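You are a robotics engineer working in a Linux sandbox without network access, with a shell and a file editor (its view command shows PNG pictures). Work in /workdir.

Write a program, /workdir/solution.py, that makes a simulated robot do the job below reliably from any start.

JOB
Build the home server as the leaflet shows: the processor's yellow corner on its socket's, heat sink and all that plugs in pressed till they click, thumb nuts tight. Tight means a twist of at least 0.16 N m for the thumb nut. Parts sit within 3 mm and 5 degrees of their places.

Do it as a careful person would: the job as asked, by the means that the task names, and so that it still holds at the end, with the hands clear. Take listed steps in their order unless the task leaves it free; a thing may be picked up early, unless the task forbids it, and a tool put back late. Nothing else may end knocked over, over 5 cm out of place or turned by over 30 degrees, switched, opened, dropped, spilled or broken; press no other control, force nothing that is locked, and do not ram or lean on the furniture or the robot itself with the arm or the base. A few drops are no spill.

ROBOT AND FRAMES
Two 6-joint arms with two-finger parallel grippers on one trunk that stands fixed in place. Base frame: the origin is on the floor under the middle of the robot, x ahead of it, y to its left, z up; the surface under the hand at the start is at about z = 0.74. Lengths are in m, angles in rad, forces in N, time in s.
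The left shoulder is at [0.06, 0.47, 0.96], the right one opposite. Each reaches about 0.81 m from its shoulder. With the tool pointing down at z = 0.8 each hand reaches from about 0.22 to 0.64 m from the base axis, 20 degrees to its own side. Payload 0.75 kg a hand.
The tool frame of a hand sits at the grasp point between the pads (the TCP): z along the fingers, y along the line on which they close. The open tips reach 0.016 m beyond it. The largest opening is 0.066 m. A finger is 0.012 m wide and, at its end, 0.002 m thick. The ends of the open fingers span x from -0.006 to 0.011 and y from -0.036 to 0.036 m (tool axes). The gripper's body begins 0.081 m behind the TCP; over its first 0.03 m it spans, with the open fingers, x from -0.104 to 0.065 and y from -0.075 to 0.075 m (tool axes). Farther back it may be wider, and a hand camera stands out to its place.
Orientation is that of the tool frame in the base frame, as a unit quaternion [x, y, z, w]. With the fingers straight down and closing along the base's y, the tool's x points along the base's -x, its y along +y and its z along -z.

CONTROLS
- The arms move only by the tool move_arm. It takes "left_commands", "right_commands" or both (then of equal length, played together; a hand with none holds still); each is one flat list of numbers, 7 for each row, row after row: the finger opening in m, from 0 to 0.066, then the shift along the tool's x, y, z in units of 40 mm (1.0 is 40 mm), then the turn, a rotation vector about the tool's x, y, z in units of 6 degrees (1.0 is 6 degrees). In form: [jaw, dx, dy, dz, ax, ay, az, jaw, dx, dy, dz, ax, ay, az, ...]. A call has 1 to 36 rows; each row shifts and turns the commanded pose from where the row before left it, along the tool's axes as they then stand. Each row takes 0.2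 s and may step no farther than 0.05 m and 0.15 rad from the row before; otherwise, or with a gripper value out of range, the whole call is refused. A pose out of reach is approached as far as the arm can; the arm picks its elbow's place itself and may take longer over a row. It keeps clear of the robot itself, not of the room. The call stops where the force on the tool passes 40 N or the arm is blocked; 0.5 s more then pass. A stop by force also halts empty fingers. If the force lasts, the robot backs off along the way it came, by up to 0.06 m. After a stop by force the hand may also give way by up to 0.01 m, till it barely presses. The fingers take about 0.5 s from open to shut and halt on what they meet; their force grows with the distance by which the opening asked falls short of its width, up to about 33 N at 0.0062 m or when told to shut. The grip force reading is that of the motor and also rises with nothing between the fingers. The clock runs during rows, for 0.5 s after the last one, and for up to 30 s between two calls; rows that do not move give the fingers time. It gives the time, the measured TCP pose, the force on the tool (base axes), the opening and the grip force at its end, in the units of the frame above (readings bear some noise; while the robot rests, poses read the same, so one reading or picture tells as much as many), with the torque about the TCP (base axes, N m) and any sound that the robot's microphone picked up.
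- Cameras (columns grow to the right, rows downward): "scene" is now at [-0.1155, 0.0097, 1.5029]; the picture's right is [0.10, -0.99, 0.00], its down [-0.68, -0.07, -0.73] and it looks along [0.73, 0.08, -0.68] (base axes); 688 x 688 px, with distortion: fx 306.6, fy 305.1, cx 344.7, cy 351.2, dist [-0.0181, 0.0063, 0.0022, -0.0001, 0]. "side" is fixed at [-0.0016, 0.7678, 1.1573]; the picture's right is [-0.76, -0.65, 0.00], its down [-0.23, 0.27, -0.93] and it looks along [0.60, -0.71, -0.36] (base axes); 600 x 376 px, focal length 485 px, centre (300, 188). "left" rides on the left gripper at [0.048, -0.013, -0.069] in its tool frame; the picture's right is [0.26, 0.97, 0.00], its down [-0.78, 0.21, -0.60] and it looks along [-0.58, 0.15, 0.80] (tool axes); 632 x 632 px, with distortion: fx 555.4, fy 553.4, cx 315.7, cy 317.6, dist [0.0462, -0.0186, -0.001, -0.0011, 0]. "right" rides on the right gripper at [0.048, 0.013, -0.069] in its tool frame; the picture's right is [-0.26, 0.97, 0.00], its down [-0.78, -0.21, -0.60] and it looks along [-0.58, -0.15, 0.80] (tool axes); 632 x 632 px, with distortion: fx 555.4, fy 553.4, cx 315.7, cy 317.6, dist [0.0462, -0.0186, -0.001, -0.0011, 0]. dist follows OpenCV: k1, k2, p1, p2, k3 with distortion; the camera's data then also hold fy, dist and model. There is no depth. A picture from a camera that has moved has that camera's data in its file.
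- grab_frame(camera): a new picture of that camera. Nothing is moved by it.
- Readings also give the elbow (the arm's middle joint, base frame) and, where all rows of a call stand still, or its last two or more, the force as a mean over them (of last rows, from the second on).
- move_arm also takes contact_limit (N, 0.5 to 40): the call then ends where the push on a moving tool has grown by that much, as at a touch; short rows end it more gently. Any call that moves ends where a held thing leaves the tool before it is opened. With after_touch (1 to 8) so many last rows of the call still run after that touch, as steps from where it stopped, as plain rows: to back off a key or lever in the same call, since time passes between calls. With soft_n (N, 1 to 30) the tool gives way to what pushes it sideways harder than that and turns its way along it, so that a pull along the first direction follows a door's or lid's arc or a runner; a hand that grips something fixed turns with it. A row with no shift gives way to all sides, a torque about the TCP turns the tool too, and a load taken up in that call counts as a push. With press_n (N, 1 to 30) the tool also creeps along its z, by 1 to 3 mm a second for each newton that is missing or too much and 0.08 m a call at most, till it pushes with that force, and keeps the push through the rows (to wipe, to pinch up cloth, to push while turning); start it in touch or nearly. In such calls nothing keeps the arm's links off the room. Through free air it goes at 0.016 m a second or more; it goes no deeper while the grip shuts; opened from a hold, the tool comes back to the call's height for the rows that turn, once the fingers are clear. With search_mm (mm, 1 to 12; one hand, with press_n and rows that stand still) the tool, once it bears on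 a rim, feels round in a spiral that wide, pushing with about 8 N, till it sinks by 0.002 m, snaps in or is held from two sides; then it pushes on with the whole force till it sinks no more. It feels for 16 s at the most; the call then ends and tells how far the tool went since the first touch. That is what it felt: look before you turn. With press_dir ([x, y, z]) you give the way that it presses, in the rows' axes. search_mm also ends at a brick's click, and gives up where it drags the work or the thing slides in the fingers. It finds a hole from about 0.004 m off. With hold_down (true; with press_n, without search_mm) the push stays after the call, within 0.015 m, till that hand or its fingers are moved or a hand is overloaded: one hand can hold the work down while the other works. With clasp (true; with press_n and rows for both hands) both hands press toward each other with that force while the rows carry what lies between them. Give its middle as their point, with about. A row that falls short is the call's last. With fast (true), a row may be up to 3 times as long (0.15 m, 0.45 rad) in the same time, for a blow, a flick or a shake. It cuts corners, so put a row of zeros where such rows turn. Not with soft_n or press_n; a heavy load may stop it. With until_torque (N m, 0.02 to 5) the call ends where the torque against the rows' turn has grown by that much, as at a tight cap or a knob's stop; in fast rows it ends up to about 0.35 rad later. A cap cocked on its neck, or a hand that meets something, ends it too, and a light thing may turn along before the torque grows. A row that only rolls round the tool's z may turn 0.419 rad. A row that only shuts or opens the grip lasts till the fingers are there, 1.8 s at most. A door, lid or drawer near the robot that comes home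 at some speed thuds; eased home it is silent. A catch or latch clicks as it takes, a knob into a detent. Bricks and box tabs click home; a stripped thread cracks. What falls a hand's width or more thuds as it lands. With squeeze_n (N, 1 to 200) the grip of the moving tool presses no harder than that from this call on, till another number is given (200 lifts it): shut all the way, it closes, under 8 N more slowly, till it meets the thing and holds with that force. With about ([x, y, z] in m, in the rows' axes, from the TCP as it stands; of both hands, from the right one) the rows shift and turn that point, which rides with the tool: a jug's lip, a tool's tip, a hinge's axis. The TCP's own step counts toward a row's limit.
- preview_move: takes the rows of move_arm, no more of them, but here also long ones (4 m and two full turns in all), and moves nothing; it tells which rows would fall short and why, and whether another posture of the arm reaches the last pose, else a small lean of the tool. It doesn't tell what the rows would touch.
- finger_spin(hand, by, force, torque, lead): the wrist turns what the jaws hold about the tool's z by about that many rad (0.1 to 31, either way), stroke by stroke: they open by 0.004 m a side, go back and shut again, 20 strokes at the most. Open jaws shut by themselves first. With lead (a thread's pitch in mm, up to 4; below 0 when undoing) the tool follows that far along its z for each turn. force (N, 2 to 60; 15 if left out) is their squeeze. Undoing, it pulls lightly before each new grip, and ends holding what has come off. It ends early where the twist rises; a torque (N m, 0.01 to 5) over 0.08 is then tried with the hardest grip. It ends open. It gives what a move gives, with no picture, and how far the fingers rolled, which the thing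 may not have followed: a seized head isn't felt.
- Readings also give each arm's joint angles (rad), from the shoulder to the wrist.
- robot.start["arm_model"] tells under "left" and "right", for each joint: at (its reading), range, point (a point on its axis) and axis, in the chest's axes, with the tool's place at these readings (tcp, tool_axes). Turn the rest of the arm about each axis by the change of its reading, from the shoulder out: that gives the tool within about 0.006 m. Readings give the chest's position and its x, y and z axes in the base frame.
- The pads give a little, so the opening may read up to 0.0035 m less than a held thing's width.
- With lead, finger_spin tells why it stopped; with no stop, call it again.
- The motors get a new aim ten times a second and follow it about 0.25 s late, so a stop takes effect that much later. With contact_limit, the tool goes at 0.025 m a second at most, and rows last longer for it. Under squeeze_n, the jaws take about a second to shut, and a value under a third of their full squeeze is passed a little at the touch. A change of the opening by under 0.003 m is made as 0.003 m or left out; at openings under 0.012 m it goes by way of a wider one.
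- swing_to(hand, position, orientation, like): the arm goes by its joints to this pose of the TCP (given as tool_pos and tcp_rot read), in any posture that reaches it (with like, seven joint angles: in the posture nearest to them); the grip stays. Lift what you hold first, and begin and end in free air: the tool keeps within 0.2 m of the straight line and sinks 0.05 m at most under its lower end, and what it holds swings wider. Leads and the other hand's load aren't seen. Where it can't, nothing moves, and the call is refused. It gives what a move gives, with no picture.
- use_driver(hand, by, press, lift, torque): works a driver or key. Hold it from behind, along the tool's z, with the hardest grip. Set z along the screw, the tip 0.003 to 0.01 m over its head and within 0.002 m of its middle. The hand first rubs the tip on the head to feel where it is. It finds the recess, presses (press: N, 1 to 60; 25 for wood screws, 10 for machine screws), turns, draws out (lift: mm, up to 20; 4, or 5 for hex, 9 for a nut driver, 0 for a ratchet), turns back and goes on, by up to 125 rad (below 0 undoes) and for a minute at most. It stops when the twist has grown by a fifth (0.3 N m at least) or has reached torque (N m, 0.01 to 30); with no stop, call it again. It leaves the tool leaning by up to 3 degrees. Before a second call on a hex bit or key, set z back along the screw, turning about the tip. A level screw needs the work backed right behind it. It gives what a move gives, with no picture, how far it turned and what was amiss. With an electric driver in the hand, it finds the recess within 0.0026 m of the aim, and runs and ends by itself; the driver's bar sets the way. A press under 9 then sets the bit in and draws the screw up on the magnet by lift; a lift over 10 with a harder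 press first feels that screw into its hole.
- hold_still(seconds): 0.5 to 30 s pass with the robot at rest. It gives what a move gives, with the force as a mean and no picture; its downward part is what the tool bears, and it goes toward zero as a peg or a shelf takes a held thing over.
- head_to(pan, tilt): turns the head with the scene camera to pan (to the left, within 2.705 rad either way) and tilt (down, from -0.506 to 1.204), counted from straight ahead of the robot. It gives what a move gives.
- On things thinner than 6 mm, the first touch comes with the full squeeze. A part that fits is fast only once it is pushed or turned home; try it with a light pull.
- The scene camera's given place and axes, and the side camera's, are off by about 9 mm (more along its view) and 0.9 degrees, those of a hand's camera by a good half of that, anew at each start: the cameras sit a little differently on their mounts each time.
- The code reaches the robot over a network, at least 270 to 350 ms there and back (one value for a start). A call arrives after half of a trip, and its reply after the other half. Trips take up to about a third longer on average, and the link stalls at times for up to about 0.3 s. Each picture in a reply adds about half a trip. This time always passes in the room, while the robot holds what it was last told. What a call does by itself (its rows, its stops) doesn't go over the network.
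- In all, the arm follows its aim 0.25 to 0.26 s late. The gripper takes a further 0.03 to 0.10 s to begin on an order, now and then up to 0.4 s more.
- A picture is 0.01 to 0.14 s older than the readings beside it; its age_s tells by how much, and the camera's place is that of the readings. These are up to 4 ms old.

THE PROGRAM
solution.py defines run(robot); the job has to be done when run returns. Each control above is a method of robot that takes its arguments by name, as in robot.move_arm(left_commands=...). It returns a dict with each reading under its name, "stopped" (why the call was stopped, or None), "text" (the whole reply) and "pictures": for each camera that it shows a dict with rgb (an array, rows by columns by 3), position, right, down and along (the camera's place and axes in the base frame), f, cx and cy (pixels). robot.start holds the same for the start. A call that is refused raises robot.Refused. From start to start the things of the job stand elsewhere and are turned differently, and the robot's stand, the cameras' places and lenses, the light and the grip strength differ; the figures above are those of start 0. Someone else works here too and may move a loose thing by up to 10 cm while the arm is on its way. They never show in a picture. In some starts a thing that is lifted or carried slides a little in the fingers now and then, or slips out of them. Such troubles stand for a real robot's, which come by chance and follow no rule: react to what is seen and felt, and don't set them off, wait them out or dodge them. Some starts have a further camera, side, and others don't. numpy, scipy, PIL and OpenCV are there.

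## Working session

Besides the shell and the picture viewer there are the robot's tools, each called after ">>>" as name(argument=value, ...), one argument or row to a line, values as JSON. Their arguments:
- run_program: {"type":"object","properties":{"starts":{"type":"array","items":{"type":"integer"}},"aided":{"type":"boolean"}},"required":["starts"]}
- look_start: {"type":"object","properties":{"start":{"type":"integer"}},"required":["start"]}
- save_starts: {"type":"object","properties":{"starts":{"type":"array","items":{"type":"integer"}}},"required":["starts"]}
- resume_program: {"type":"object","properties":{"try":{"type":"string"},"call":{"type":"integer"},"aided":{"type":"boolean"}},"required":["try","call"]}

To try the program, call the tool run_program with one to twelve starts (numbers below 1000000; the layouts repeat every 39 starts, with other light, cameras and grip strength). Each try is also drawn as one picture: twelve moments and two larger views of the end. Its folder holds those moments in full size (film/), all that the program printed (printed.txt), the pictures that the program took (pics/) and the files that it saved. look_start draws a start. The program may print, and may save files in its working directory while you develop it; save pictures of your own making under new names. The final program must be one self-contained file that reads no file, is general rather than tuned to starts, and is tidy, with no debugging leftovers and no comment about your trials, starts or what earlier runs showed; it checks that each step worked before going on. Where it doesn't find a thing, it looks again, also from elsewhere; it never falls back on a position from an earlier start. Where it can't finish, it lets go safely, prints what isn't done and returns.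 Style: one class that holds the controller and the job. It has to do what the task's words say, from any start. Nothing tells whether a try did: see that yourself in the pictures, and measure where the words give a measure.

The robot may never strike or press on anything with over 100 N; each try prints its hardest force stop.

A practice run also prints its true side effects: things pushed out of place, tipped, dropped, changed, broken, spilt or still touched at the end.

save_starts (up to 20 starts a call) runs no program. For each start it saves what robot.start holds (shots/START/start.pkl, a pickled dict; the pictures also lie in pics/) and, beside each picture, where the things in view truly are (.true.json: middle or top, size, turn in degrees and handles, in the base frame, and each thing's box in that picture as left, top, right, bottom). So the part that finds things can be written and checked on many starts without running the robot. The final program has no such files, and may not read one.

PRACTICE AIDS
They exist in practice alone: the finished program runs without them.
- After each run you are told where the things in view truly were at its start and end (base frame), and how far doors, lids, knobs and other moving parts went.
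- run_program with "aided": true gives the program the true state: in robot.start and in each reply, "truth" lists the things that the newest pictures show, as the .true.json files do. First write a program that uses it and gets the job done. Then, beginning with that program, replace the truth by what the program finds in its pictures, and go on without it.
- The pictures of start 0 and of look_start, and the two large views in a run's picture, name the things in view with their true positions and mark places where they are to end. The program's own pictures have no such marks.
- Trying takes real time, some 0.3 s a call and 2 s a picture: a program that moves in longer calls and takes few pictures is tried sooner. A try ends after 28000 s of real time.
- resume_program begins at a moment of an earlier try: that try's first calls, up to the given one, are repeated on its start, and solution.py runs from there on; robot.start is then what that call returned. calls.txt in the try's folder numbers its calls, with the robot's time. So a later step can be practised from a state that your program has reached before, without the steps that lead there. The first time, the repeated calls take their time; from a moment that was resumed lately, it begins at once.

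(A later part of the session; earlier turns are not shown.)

View /workdir/v/m.png

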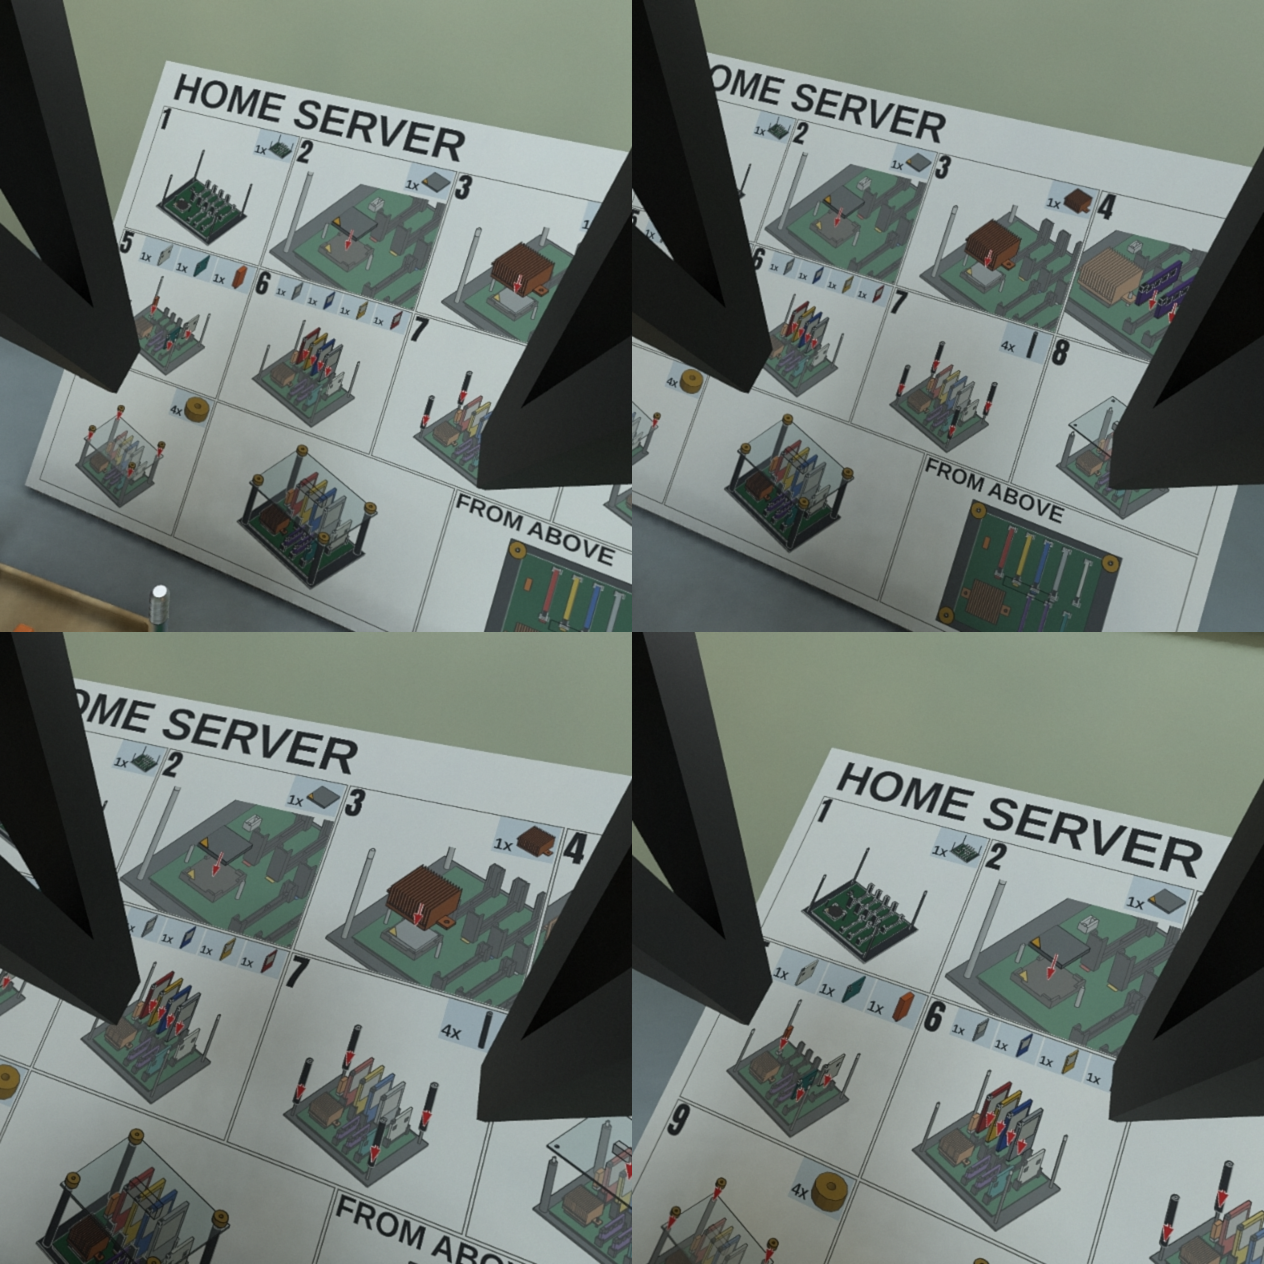

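```bash
cd /workdir && cat > tools.py <<'EOF'
import numpy as np, cv2, json, pickle, glob, os
def load(png):
    p=json.load(open(png[:-4]+'.json'))
    p['rgb']=cv2.imread(png)[:,:,::-1].copy()
    return p
def camT(p):
    Rm=np.c_[p['right'],p['down'],p['along']]
    u,_,vt=np.linalg.svd(Rm)
    T=np.eye(4); T[:3,:3]=u@vt; T[:3,3]=p['position']; return T
def proj(p,P,T=None):
    T=camT(p) if T is None else T
    Q=(np.asarray(P,float)-T[:3,3])@T[:3,:3]
    x=Q[...,0]/Q[...,2]; y=Q[...,1]/Q[...,2]
    k1,k2,p1,p2,k3=p.get('dist',[0]*5)
    r2=x*x+y*y; s=1+r2*(k1+r2*(k2+r2*k3))
    xd=x*s+2*p1*x*y+p2*(r2+2*x*x); yd=y*s+p1*(r2+2*y*y)+2*p2*x*y
    return np.stack([p['f']*xd+p['cx'],p.get('fy',p['f'])*yd+p['cy']],-1)
def rays(p,uv):
    K=np.array([[p['f'],0,p['cx']],[0,p.get('fy',p['f']),p['cy']],[0,0,1]])
    n=cv2.undistortPoints(np.asarray(uv,float).reshape(-1,1,2),K,np.array(p.get('dist',[0]*5),float)).reshape(-1,2)
    return np.c_[n,np.ones(len(n))]
def onplane(p,uv,z,T=None):
    T=camT(p) if T is None else T
    d=rays(p,uv)@T[:3,:3].T
    return T[:3,3]+d*((z-T[2,3])/d[:,2])[:,None]
def top(p,z,x0,x1,y0,y1,res,T=None):
    xs=np.arange(x1,x0,-res); ys=np.arange(y1,y0,-res)
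    X,Y=np.meshgrid(xs,ys,indexing='ij')
    uv=proj(p,np.stack([X,Y,np.full_like(X,z)],-1),T).astype(np.float32)
    return cv2.remap(p['rgb'],uv[...,0],uv[...,1],cv2.INTER_CUBIC)
def save(name,rgb): cv2.imwrite('/workdir/v/'+name+'.png',np.ascontiguousarray(rgb[:,:,::-1]))
def grid(ims,n):
    h=max(i.shape[0] for i in ims); w=max(i.shape[1] for i in ims)
    ims=[np.pad(i,((0,h-i.shape[0]),(0,w-i.shape[1]),(0,0))) for i in ims]
    while len(ims)%n: ims.append(np.zeros_like(ims[0]))
    return np.vstack([np.hstack(ims[i:i+n]) for i in range(0,len(ims),n)])
EOF
python3 -c "
from tools import *
ims=[]
for s in [0,15,27,28,21,19,13,33]:
    p=load(f'shots/{s}/pics/000_scene.png')
    res=0.002
    im=top(p,0.74,0.1,0.9,-0.8,0.8,res)
    for y in (0.47,-0.47):
        cv2.circle(im,(int((0.8-y)/res),int((0.9-0.06)/res)),int(0.6/res),(255,255,0),1)
    for x in np.arange(0.2,0.9,0.1): cv2.putText(im,'%.1f'%x,(0,int((0.9-x)/res)),0,0.4,(255,255,255)); cv2.line(im,(0,int((0.9-x)/res)),(40,int((0.9-x)/res)),(255,255,255))
    cv2.putText(im,str(s),(50,20),0,0.7,(0,255,255),2)
    ims.append(im)
save('m',grid(ims,2))
"
```

```text
(no output)
```

View /workdir/v/m.png

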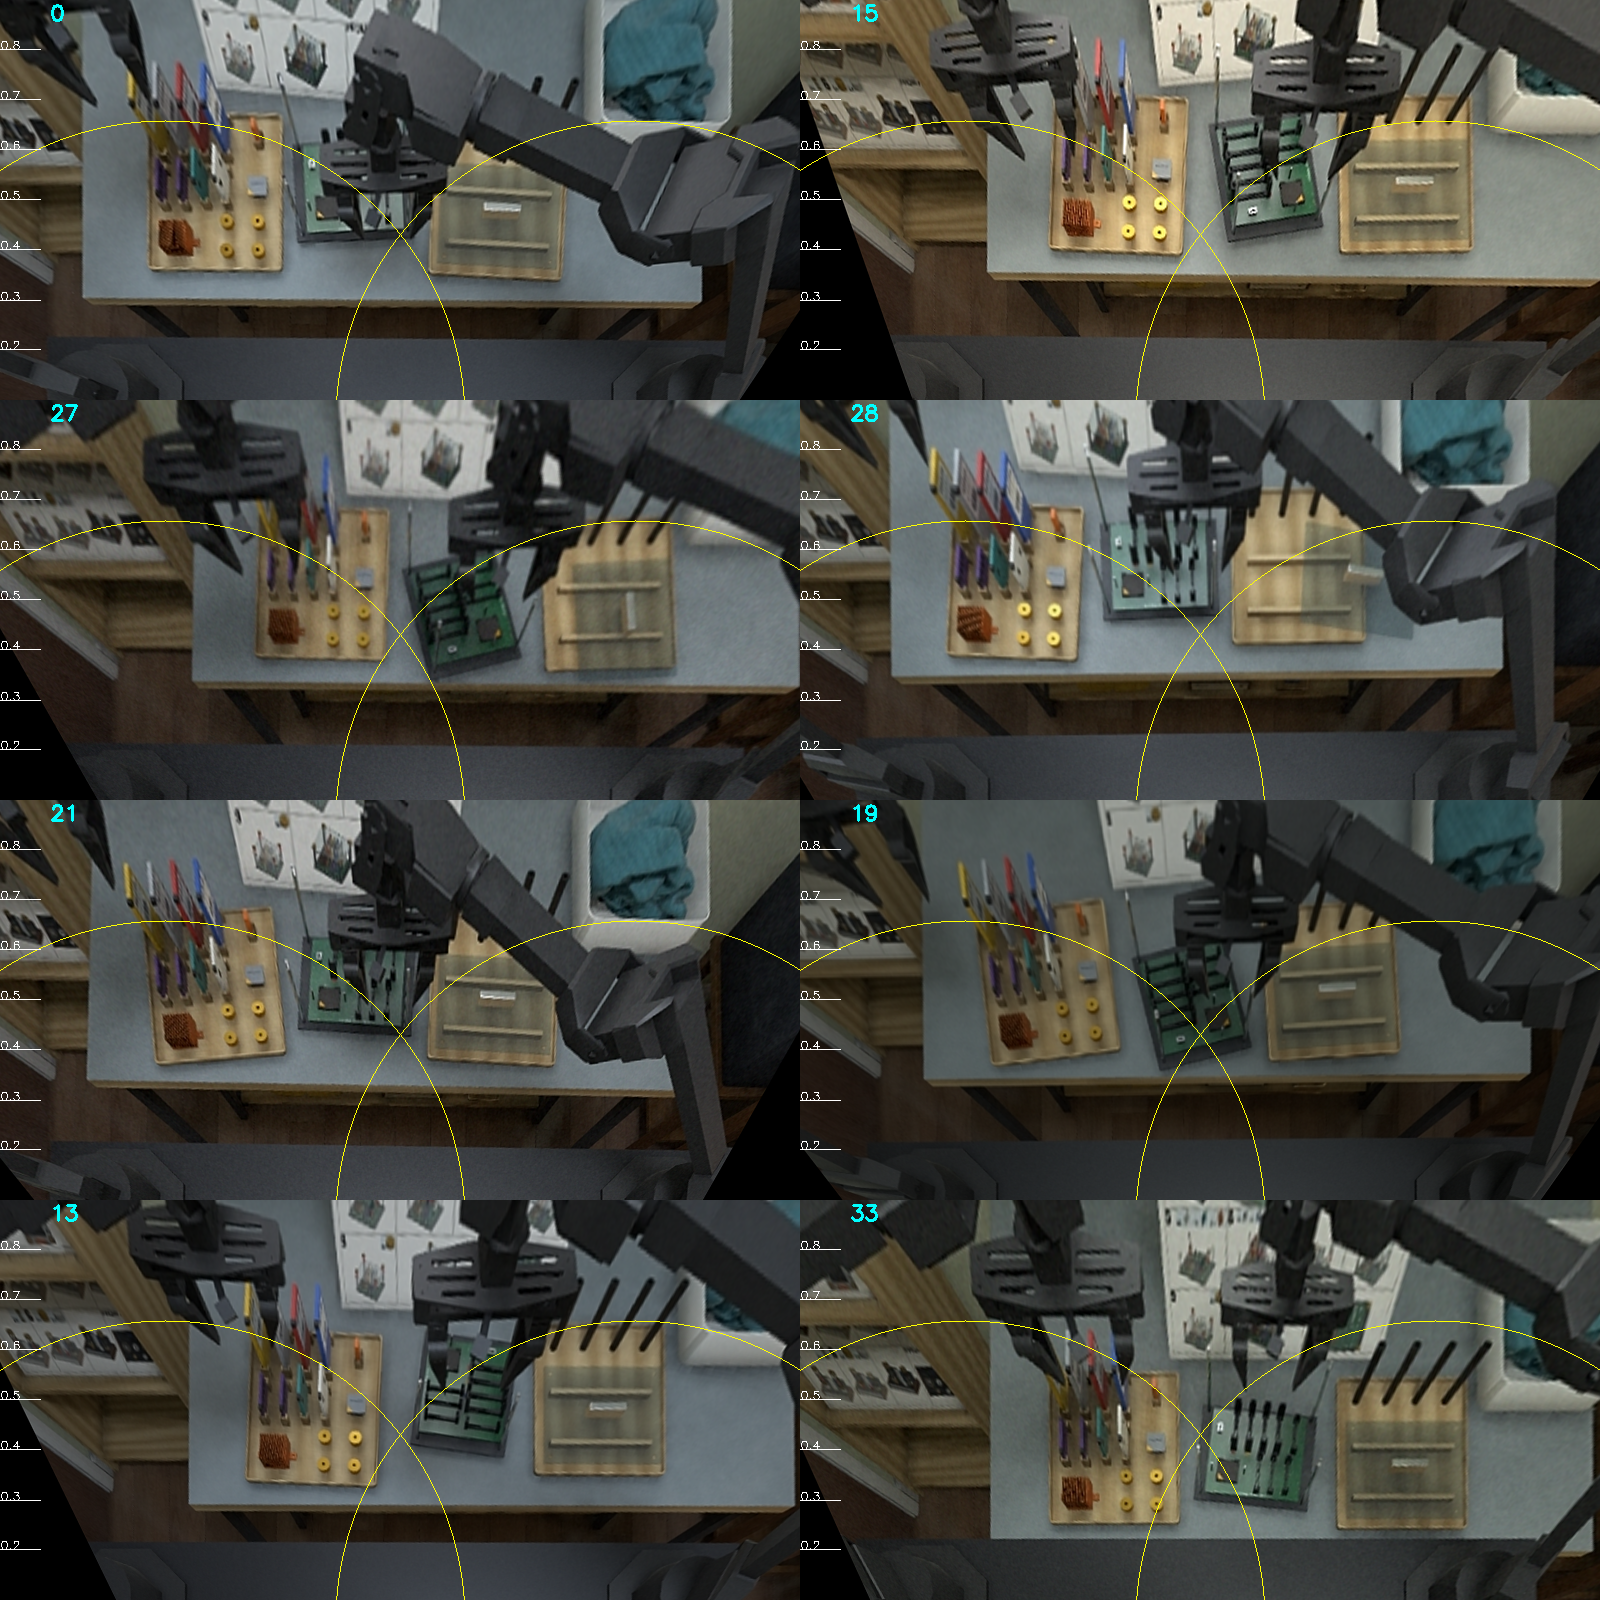

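```bash
cd /workdir && cat > dev.py <<'EOF'
import numpy as np, pickle, time
from scipy.spatial.transform import Rotation as R
D=np.diag([-1.,1,-1])
def Rz(d): return R.from_euler('z',d,degrees=True).as_matrix()
def Ry(d): return R.from_euler('y',d,degrees=True).as_matrix()
def Rx(d): return R.from_euler('x',d,degrees=True).as_matrix()
class Dev:
    def __init__(s,robot):
        s.r=robot; s.st=robot.start; s.log=[]; s.jaw={k:s.st[k+'_finger_gap'] for k in('left','right')}
        s.jaw={k:min(v,0.066) for k,v in s.jaw.items()}
        s.n=0
    def pose(s,side):
        return np.array(s.st[side+'_tool_pos']),R.from_quat(s.st[side+'_tcp_rot']).as_matrix()
    def call(s,name,**k):
        r=getattr(s.r,name)(**k)
        if 't' in r: s.st=r
        s.log.append((name,k,{a:b for a,b in r.items() if a!='pictures'}))
        return r
    def rows(s,side,p,Rm,jaw,step=0.04,start=None):
        p0,R0=s.pose(side) if start is None else start; R0=R.from_matrix(R0); p=np.array(p,float)
        rv=(R0.inv()*R.from_matrix(Rm)).as_rotvec()
        n=min(34,int(max(np.linalg.norm(p-p0)/step,np.linalg.norm(rv)/0.13))+1)
        rows=[]
        for i in range(n):
            Ri=R0*R.from_rotvec(rv*i/n)
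            rows+=[jaw]+list(Ri.inv().apply((p-p0)/n)/0.04)+list(np.degrees(rv/n)/6)
        return [float(x) for x in rows]
    def go(s,side,p,Rm,jaw=None,step=0.04,still=0,**k):
        if jaw is not None: s.jaw[side]=jaw
        rows=s.rows(side,p,Rm,s.jaw[side],step)+[s.jaw[side],0,0,0,0,0,0]*still
        r=s.call('move_arm',**{side+'_commands':rows},**k)
        q,Q=s.pose(side)
        print(side,'go',np.round(p,4),'err mm',np.round((q-p)*1000,1),'deg',np.round(np.degrees(R.from_matrix(Q@Rm.T).as_rotvec()),1),'F',r[side+'_force'],'gap',r[side+'_finger_gap'],r['stopped'] or '',[ (a,b) for a,b in r.items() if 'reach' in a or 'sound' in a or 'hear' in a])
        return r
    def grip(s,side,jaw,**k):
        s.jaw[side]=jaw
        r=s.call('move_arm',**{side+'_commands':[jaw,0,0,0,0,0,0]*2},**k)
        print(side,'grip',jaw,r[side+'_finger_gap'],r[side+'_grip_force'])
        return r
    def pic(s,cam,tag=''):
        r=s.r.grab_frame(camera=cam); p=r['pictures'][cam]
        p=dict(p); p['cam']=cam; p['tag']=tag; p['truth']=r.get('truth'); p['st']={a:b for a,b in s.st.items() if a not in('pictures','text','truth')}
        pickle.dump(p,open('p%03d.pkl'%s.n,'wb')); s.n+=1
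        return p
    def done(s): pickle.dump(s.log,open('log.pkl','wb'))
def thing(robot,name,k=0): return [t for t in robot.start['truth'] if t['name']==name][k]
def view(side,target,dist,yaw,tilt):
    """tool pose whose camera looks at target from dist"""
    Rm=Rz(yaw)@Ry(-tilt)@D
    sg=1 if side=='left' else -1
    c=np.array([0.048,-0.013*sg,-0.069]); a=np.array([-0.58,0.15*sg,0.8])
    return np.array(target)-Rm@(c+a*dist),Rm
EOF
cat > solution.py <<'EOF'
import sys; sys.path.insert(0,'/workdir')
from dev import *
def run(robot):
    d=Dev(robot)
    c=np.array(thing(robot,'server chassis')['centre']); c[2]=0.76
    cpu=np.array(thing(robot,'processor')['centre'])
    cov=np.array(thing(robot,'clear cover')['centre'])
    d.go('left',[0.35,0.4,1.05],D)
    for tgt,dist,yaw,tilt in [(c,0.33,0,-30),(c,0.33,45,-30),(c,0.33,90,-30),(c,0.33,90,0),(c,0.33,45,0),(c,0.33,130,-5),(c+[0,0,0.05],0.33,80,25),
         (cov,0.35,0,-30),(cov,0.35,0,0),(cov,0.3,60,-10),(cov+[0.15,0,0.03],0.25,0,-25),(cov+[0.15,0,0.03],0.25,0,10),(cov+[0.1,0,0.0],0.3,70,25)]:
        p,Rm=view('right',tgt,dist,yaw,tilt); p[2]=max(p[2],0.93)
        d.go('right',p,Rm,still=2); d.pic('right')
    d.go('right',[0.35,-0.35,1.05],D)
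    d.pic('scene')
    t=cpu+[0,0.08,0]
    for tgt,dist,yaw,tilt in [(c,0.33,-45,-20),(c,0.33,-90,-20),(c,0.33,-90,5),(c+[-0.03,0.05,0],0.26,-60,-30),
          (t,0.38,-90,-30),(t,0.33,-90,0),(t,0.33,-130,0),(t,0.33,-45,0),(t,0.35,0,-30),(t,0.33,0,0),(t,0.33,45,0),(t,0.33,90,0)]:
        p,Rm=view('left',tgt,dist,yaw,tilt); p[2]=max(p[2],0.92)
        d.go('left',p,Rm,still=2); d.pic('left')
    d.done()
EOF
```

```text
(no output)
```

>>> run_program(
  starts=[35],
  aided=true,
)

```text
start 35: the program ran to its end; ended at 84 s after 53 calls; force stops 0; side effects: none; picture: runs/004_start35/film.png
truly, at the start (base frame, m): server chassis middle [0.404, -0.019, 0.81], turned -89.0 degrees; processor middle [0.4, 0.17, 0.758], turned -90.0 degrees; spacer tube middle [0.505, -0.212, 0.803], turned -90.0 degrees; spacer tube middle [0.505, -0.272, 0.803], turned -90.0 degrees; spacer tube middle [0.505, -0.332, 0.803], turned -90.0 degrees; spacer tube middle [0.506, -0.392, 0.803], turned -90.0 degrees; clear cover middle [0.357, -0.302, 0.771], turned -90.0 degrees; heat sink middle [0.3, 0.325, 0.759], turned -90.0 degrees; memory module middle [0.4, 0.35, 0.762], turned -90.0 degrees; memory module middle [0.4, 0.31, 0.762], turned -90.0 degrees; boot stick middle [0.495, 0.17, 0.765], turned -90.0 degrees; network card middle [0.4, 0.27, 0.775], turned -90.0 degrees; controller card middle [0.4, 0.23, 0.777], turned -90.0 degrees; red drive middle [0.495, 0.27, 0.797], turned -90.0 degrees; yellow drive middle [0.495, 0.35, 0.797], turned -90.0 degrees; blue drive middle [0.495, 0.23, 0.797], turned -90.0 degrees
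truly, at the end (base frame, m): server chassis middle [0.404, -0.019, 0.81], turned -89.0 degrees; processor middle [0.4, 0.17, 0.758], turned -90.0 degrees; spacer tube middle [0.505, -0.212, 0.803], turned -90.0 degrees; spacer tube middle [0.505, -0.272, 0.803], turned -90.0 degrees; spacer tube middle [0.505, -0.332, 0.803], turned -90.0 degrees; spacer tube middle [0.506, -0.392, 0.803], turned -90.0 degrees; clear cover middle [0.357, -0.302, 0.771], turned -90.0 degrees; heat sink middle [0.3, 0.325, 0.759], turned -90.0 degrees; memory module middle [0.4, 0.35, 0.762], turned -90.0 degrees; memory module middle [0.4, 0.31, 0.762], turned -90.0 degrees; boot stick middle [0.495, 0.17, 0.765], turned -90.0 degrees; network card middle [0.4, 0.27, 0.775], turned -90.0 degrees; controller card middle [0.4, 0.23, 0.777], turned -90.0 degrees; red drive middle [0.495, 0.27, 0.797], turned -90.0 degrees; yellow drive middle [0.495, 0.35, 0.797], turned -90.0 degrees; blue drive middle [0.495, 0.23, 0.797], turned -90.0 degrees
0.4 -0.3  0. ] F [-10.3, -4.9, -3.8] gap 0.066  []
right go [ 0.202  -0.2625  0.982 ] err mm [ 5.8  0.5 -0.9] deg [ 0.1 -0.2 -0.7] F [5.4, 6.3, 1.9] gap 0.066  []
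right go [ 0.2821 -0.3677  0.9613] err mm [-7.5  1.1  0.1] deg [ 0.1  0.4 -0.1] F [-6.6, -1.9, -0.5] gap 0.066  []
right go [ 0.4745 -0.2775  0.9607] err mm [1.8 1.  0.5] deg [-0.3  0.2  0.4] F [-17.7, -5.9, -3.6] gap 0.066  []
right go [ 0.3887 -0.2775  0.93  ] err mm [ 3.1 -0.6 -3.5] deg [-0.4  0.2 -0.4] F [9.4, 5.0, 0.8] gap 0.066  []
right go [ 0.3632 -0.4663  0.93  ] err mm [-4.8  3.   0.5] deg [ 1.3 -0.2 -0.2] F [-6.8, 3.5, 0.0] gap 0.066  []
right go [ 0.35 -0.35  1.05] err mm [-0.4 -3.3 -2.1] deg [-0.6 -0.3  0.5] F [-6.9, -4.6, -4.0] gap 0.066  []
left go [0.3301 0.0033 0.9923] err mm [ 4.4 48.8  3.4] deg [ 0.1 -3.1  6.1] F [-7.6, 11.6, -3.4] gap 0.066  [('left hand out of reach, approached as far as the arm can', 'row 10 (row 10: joint 5 at its end (1 is at the shoulder); short by 0.011 m and 0.017 rad)')]
left go [0.3675 0.0491 0.9923] err mm [-30.9   4.2   2.4] deg [-1.2 -2.7 47.5] F [-6.4, 9.0, -1.8] gap 0.066  [('left hand out of reach, approached as far as the arm can', 'row 1 (row 1: joint 5 at its end (1 is at the shoulder); short by 0.004 m and 0.07 rad)')]
left go [0.3675 0.1408 0.9418] err mm [-0.6 -2.6 -6.9] deg [ 0.1  0.4 -0.8] F [8.4, -8.7, -1.0] gap 0.066  []
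left go [0.3417 0.0349 0.9318] err mm [ 5.9 20.1  7. ] deg [-7.  -1.7 -6.1] F [-4.2, 8.8, -0.3] gap 0.066  [('left hand out of reach, approached as far as the arm can', 'row 6 (row 6: joint 5 at its end (1 is at the shoulder); short by 0.005 m and 0.035 rad)')]
left go [0.356  0.2818 1.0477] err mm [-3.6 -2.7 -2.9] deg [0.2 0.1 0.7] F [8.1, -8.5, 1.3] gap 0.066  []
left go [0.3635 0.3934 0.953 ] err mm [ 1.3  0.1 -0. ] deg [-0.6  0.1 -0.2] F [8.4, -1.7, 1.0] gap 0.066  []
left go [0.4642 0.3833 0.953 ] err mm [-4.3  0.1  1.3] deg [-0.5  0.   0.1] F [-9.0, 1.3, -1.4] gap 0.066  []
left go [0.2728 0.3256 0.953 ] err mm [ 5.5  2.3 -1.7] deg [ 0.4 -0.3 -0.2] F [7.1, -2.5, -0.1] gap 0.066  []
left go [0.3713 0.2105 1.0182] err mm [-2.8 -0.6  0.5] deg [ 0.1 -0.1 -0.5] F [-11.1, 6.5, -4.2] gap 0.066  []
left go [0.2566 0.2135 0.953 ] err mm [ 2.7 -0.4 -1. ] deg [0.6 0.5 0.5] F [5.4, -6.9, 0.2] gap 0.066  []
left go [0.3244 0.1228 0.953 ] err mm [-1.2  3.   2.5] deg [ 0.  -0.4  0.3] F [-6.8, 8.5, -1.9] gap 0.066  []
left go [0.4365 0.1066 0.953 ] err mm [-1.3 -2.  -0.1] deg [ 0.   0.3 -0.5] F [-10.6, 11.7, -3.5] gap 0.066  []
```

```bash
cd /workdir && cat >> tools.py <<'EOF'
def pk(run,n): return pickle.load(open(glob.glob(f'/workdir/runs/{run:03d}_*/p{n:03d}.pkl')[0],'rb'))
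def lab(im,t):
    im=im.copy(); cv2.putText(im,str(t),(5,22),0,0.7,(255,255,0),2); return im
def bright(im,g=0.7): return (255*(im/255.)**g).astype(np.uint8)
EOF
python3 -c "
from tools import *
save('m',grid([lab(bright(pk(4,i)['rgb']),i) for i in [0,1,2,3,6,17]],3))
save('m2',grid([lab(bright(pk(4,i)['rgb']),i) for i in [7,8,9,10,11,12]],3))
save('m3',grid([lab(bright(pk(4,i)['rgb']),i) for i in [18,19,20,22,24,25]],3))
"
```

```text
(no output)
```

View /workdir/v/m.png

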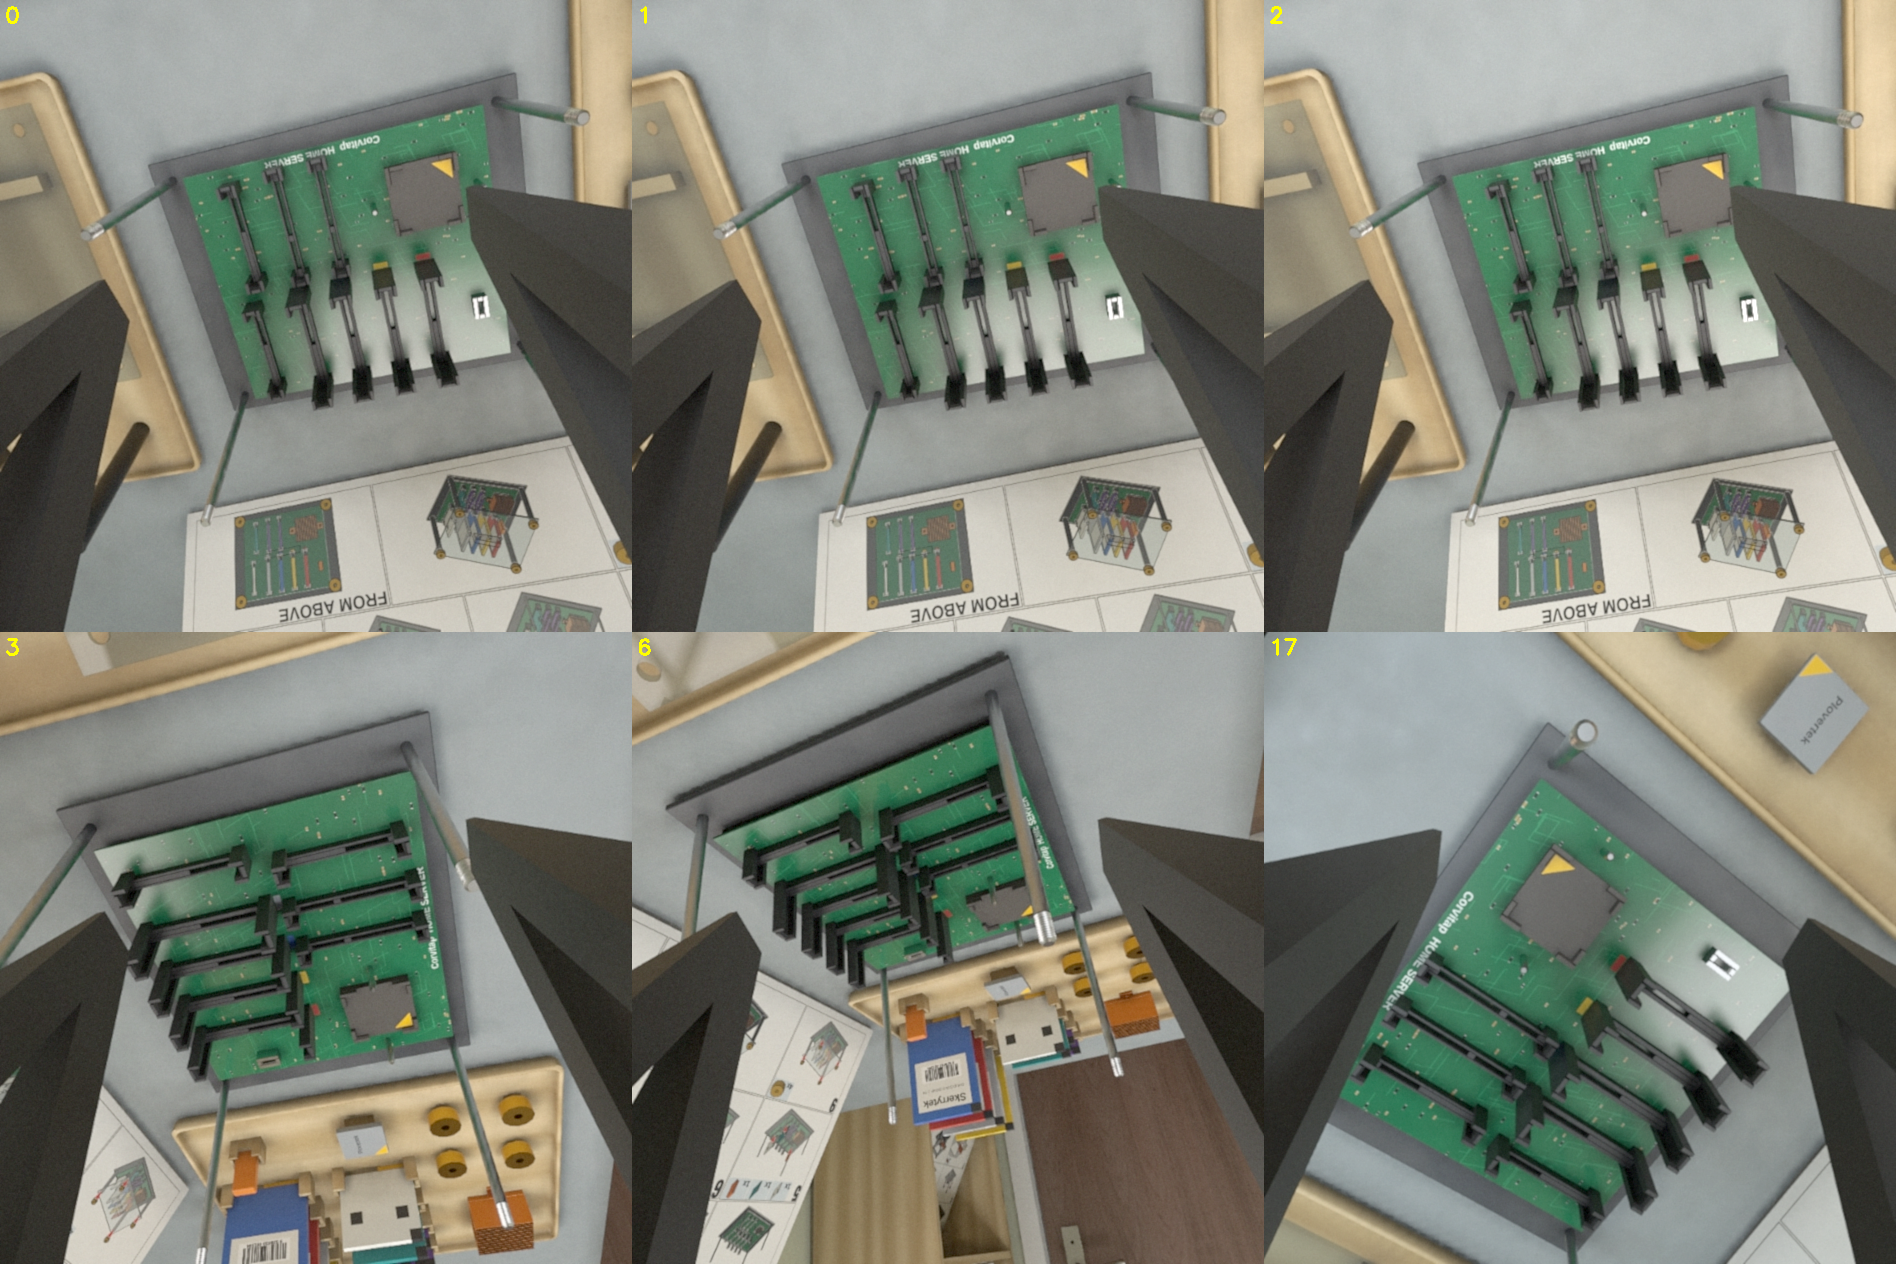

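View /workdir/v/m2.png

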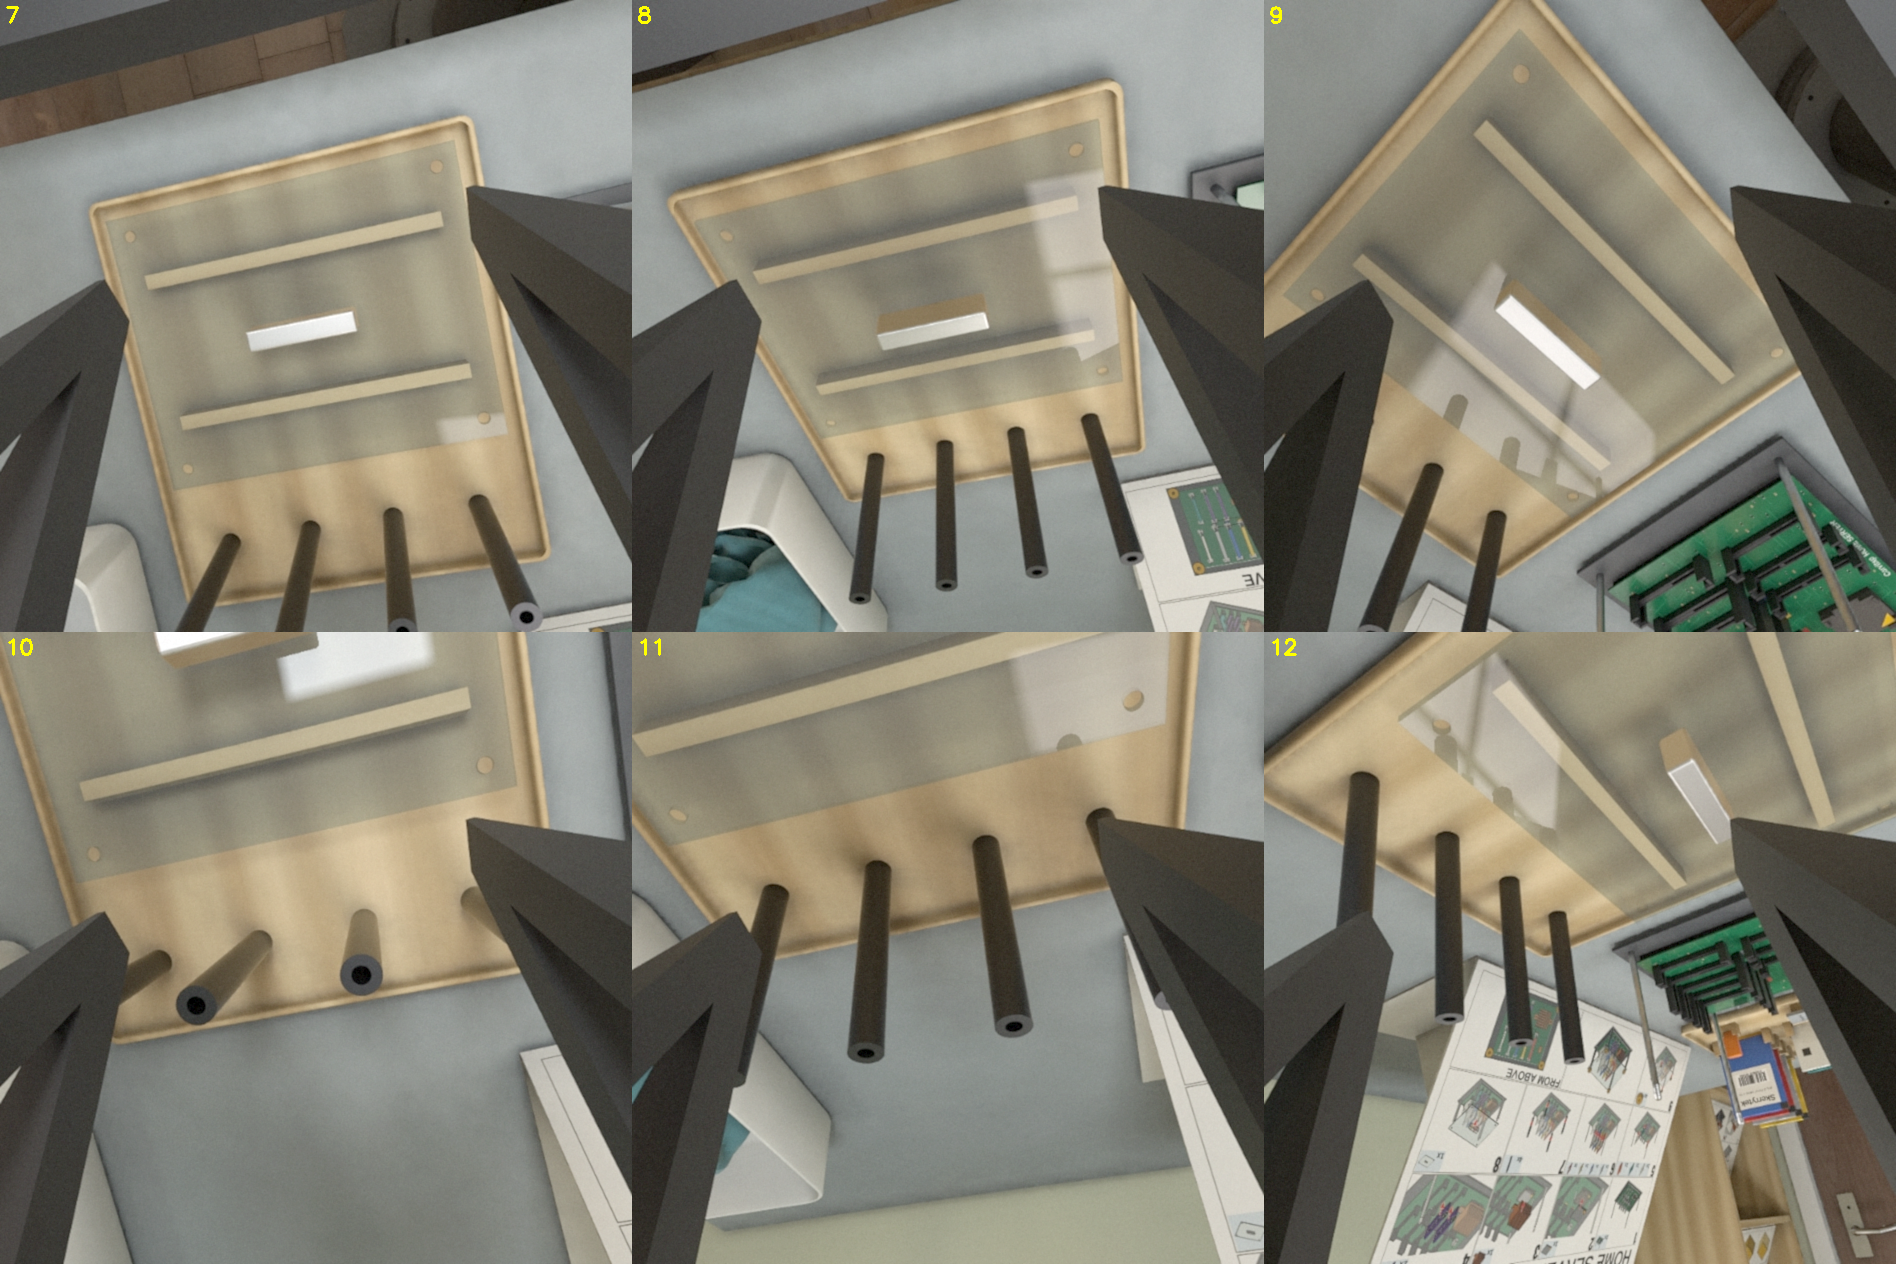

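View /workdir/v/m3.png

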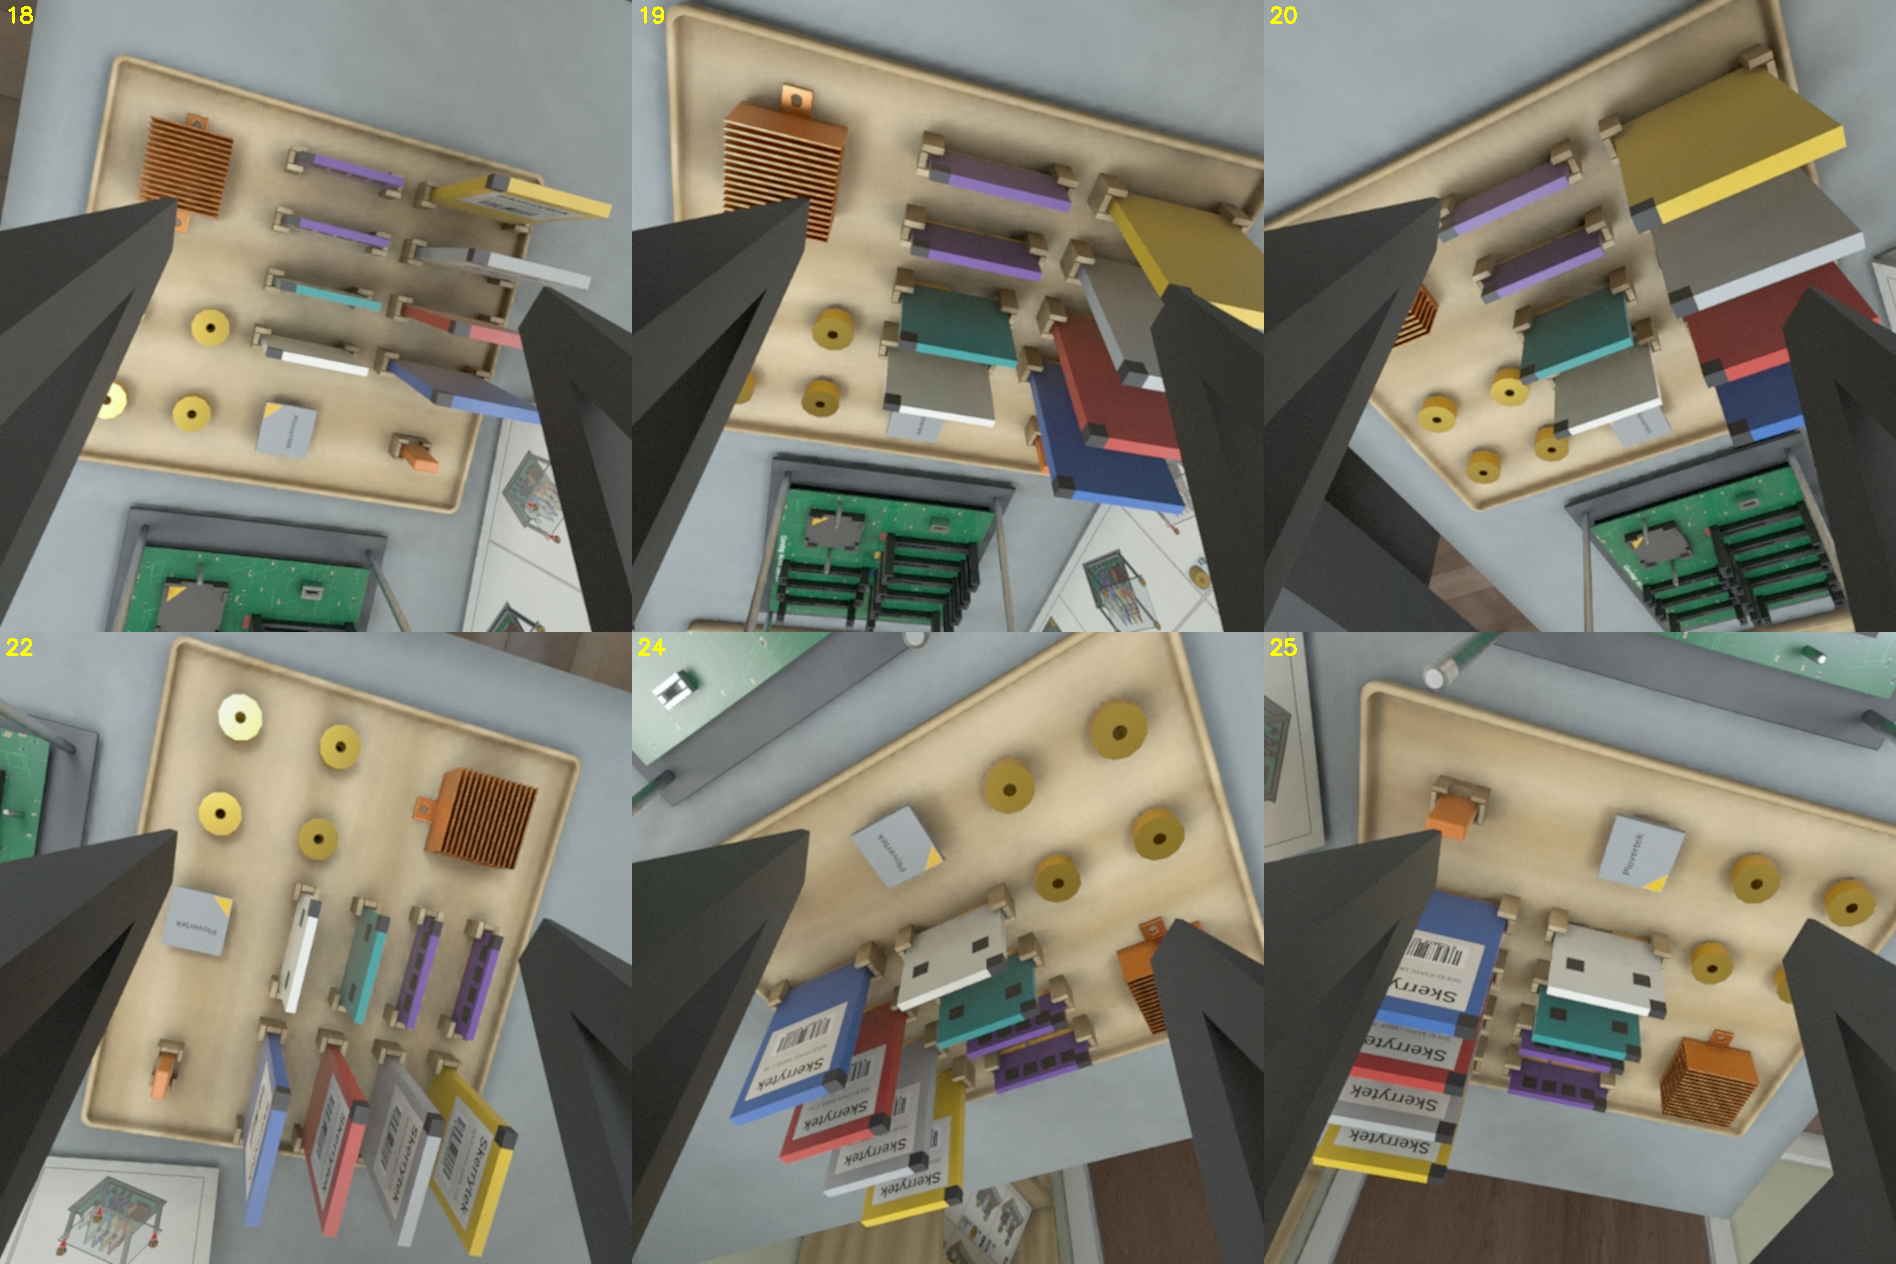

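```bash
cd /workdir && cat > solution.py <<'EOF'
import sys; sys.path.insert(0,'/workdir')
from dev import *
def tr(r,names=('server chassis','processor')):
    for t in r.get('truth') or []:
        if t['name'] in names: print('   ',t['name'],t['centre'],t['yaw'],t['tilt'],t['foot_top_z'])
def run(robot):
    d=Dev(robot)
    c=np.array(thing(robot,'server chassis')['centre']); c[2]=0.74
    cpu=np.array(thing(robot,'processor')['centre'])
    d.go('left',[0.35,0.4,1.05],D)
    p=c+[-0.08,-0.1,0]
    d.go('right',p+[0,0,0.2],D); d.pic('right')
    d.go('right',p+[0,0,0.11],D,step=0.02); d.pic('right')
    r=d.grip('right',0.0); d.pic('right'); tr(r)
    print(r['text'])
    r=d.go('right',p+[0,0,0.13],D,step=0.005,still=3); tr(d.pic('scene'))
    r=d.go('right',p+[0,0,0.15],D,step=0.005,still=3); tr(d.pic('scene')); d.pic('side')
    r=d.go('right',p+[0,0,0.11],D,step=0.005,still=3); tr(d.pic('scene'))
    r=d.go('right',p+[0.04,0,0.11],D,step=0.005,still=3); tr(d.pic('scene'))
    r=d.go('right',p+[0.08,0,0.11],D,step=0.005,still=3); tr(d.pic('scene'))
    d.grip('right',0.066)
    d.go('right',d.pose('right')[0]+[0,0,0.1],D)
    d.go('right',[0.35,-0.35,1.05],D)
    # tray: push on the near rim from inside
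    q=cpu+[-0.125,0.09,0]
    d.go('left',[q[0],q[1],0.83],D,jaw=0.0); d.pic('left')
    d.go('left',[q[0],q[1],0.755],D,step=0.005,contact_limit=6); d.pic('left')
    p=d.pose('left')[0]
    d.go('left',p+[-0.04,0,0.002],D,step=0.004,contact_limit=20); tr(d.pic('scene')); d.pic('left')
    d.go('left',d.pose('left')[0]+[0.005,0,0.15],D)
    d.done()
EOF
```

```text
(no output)
```

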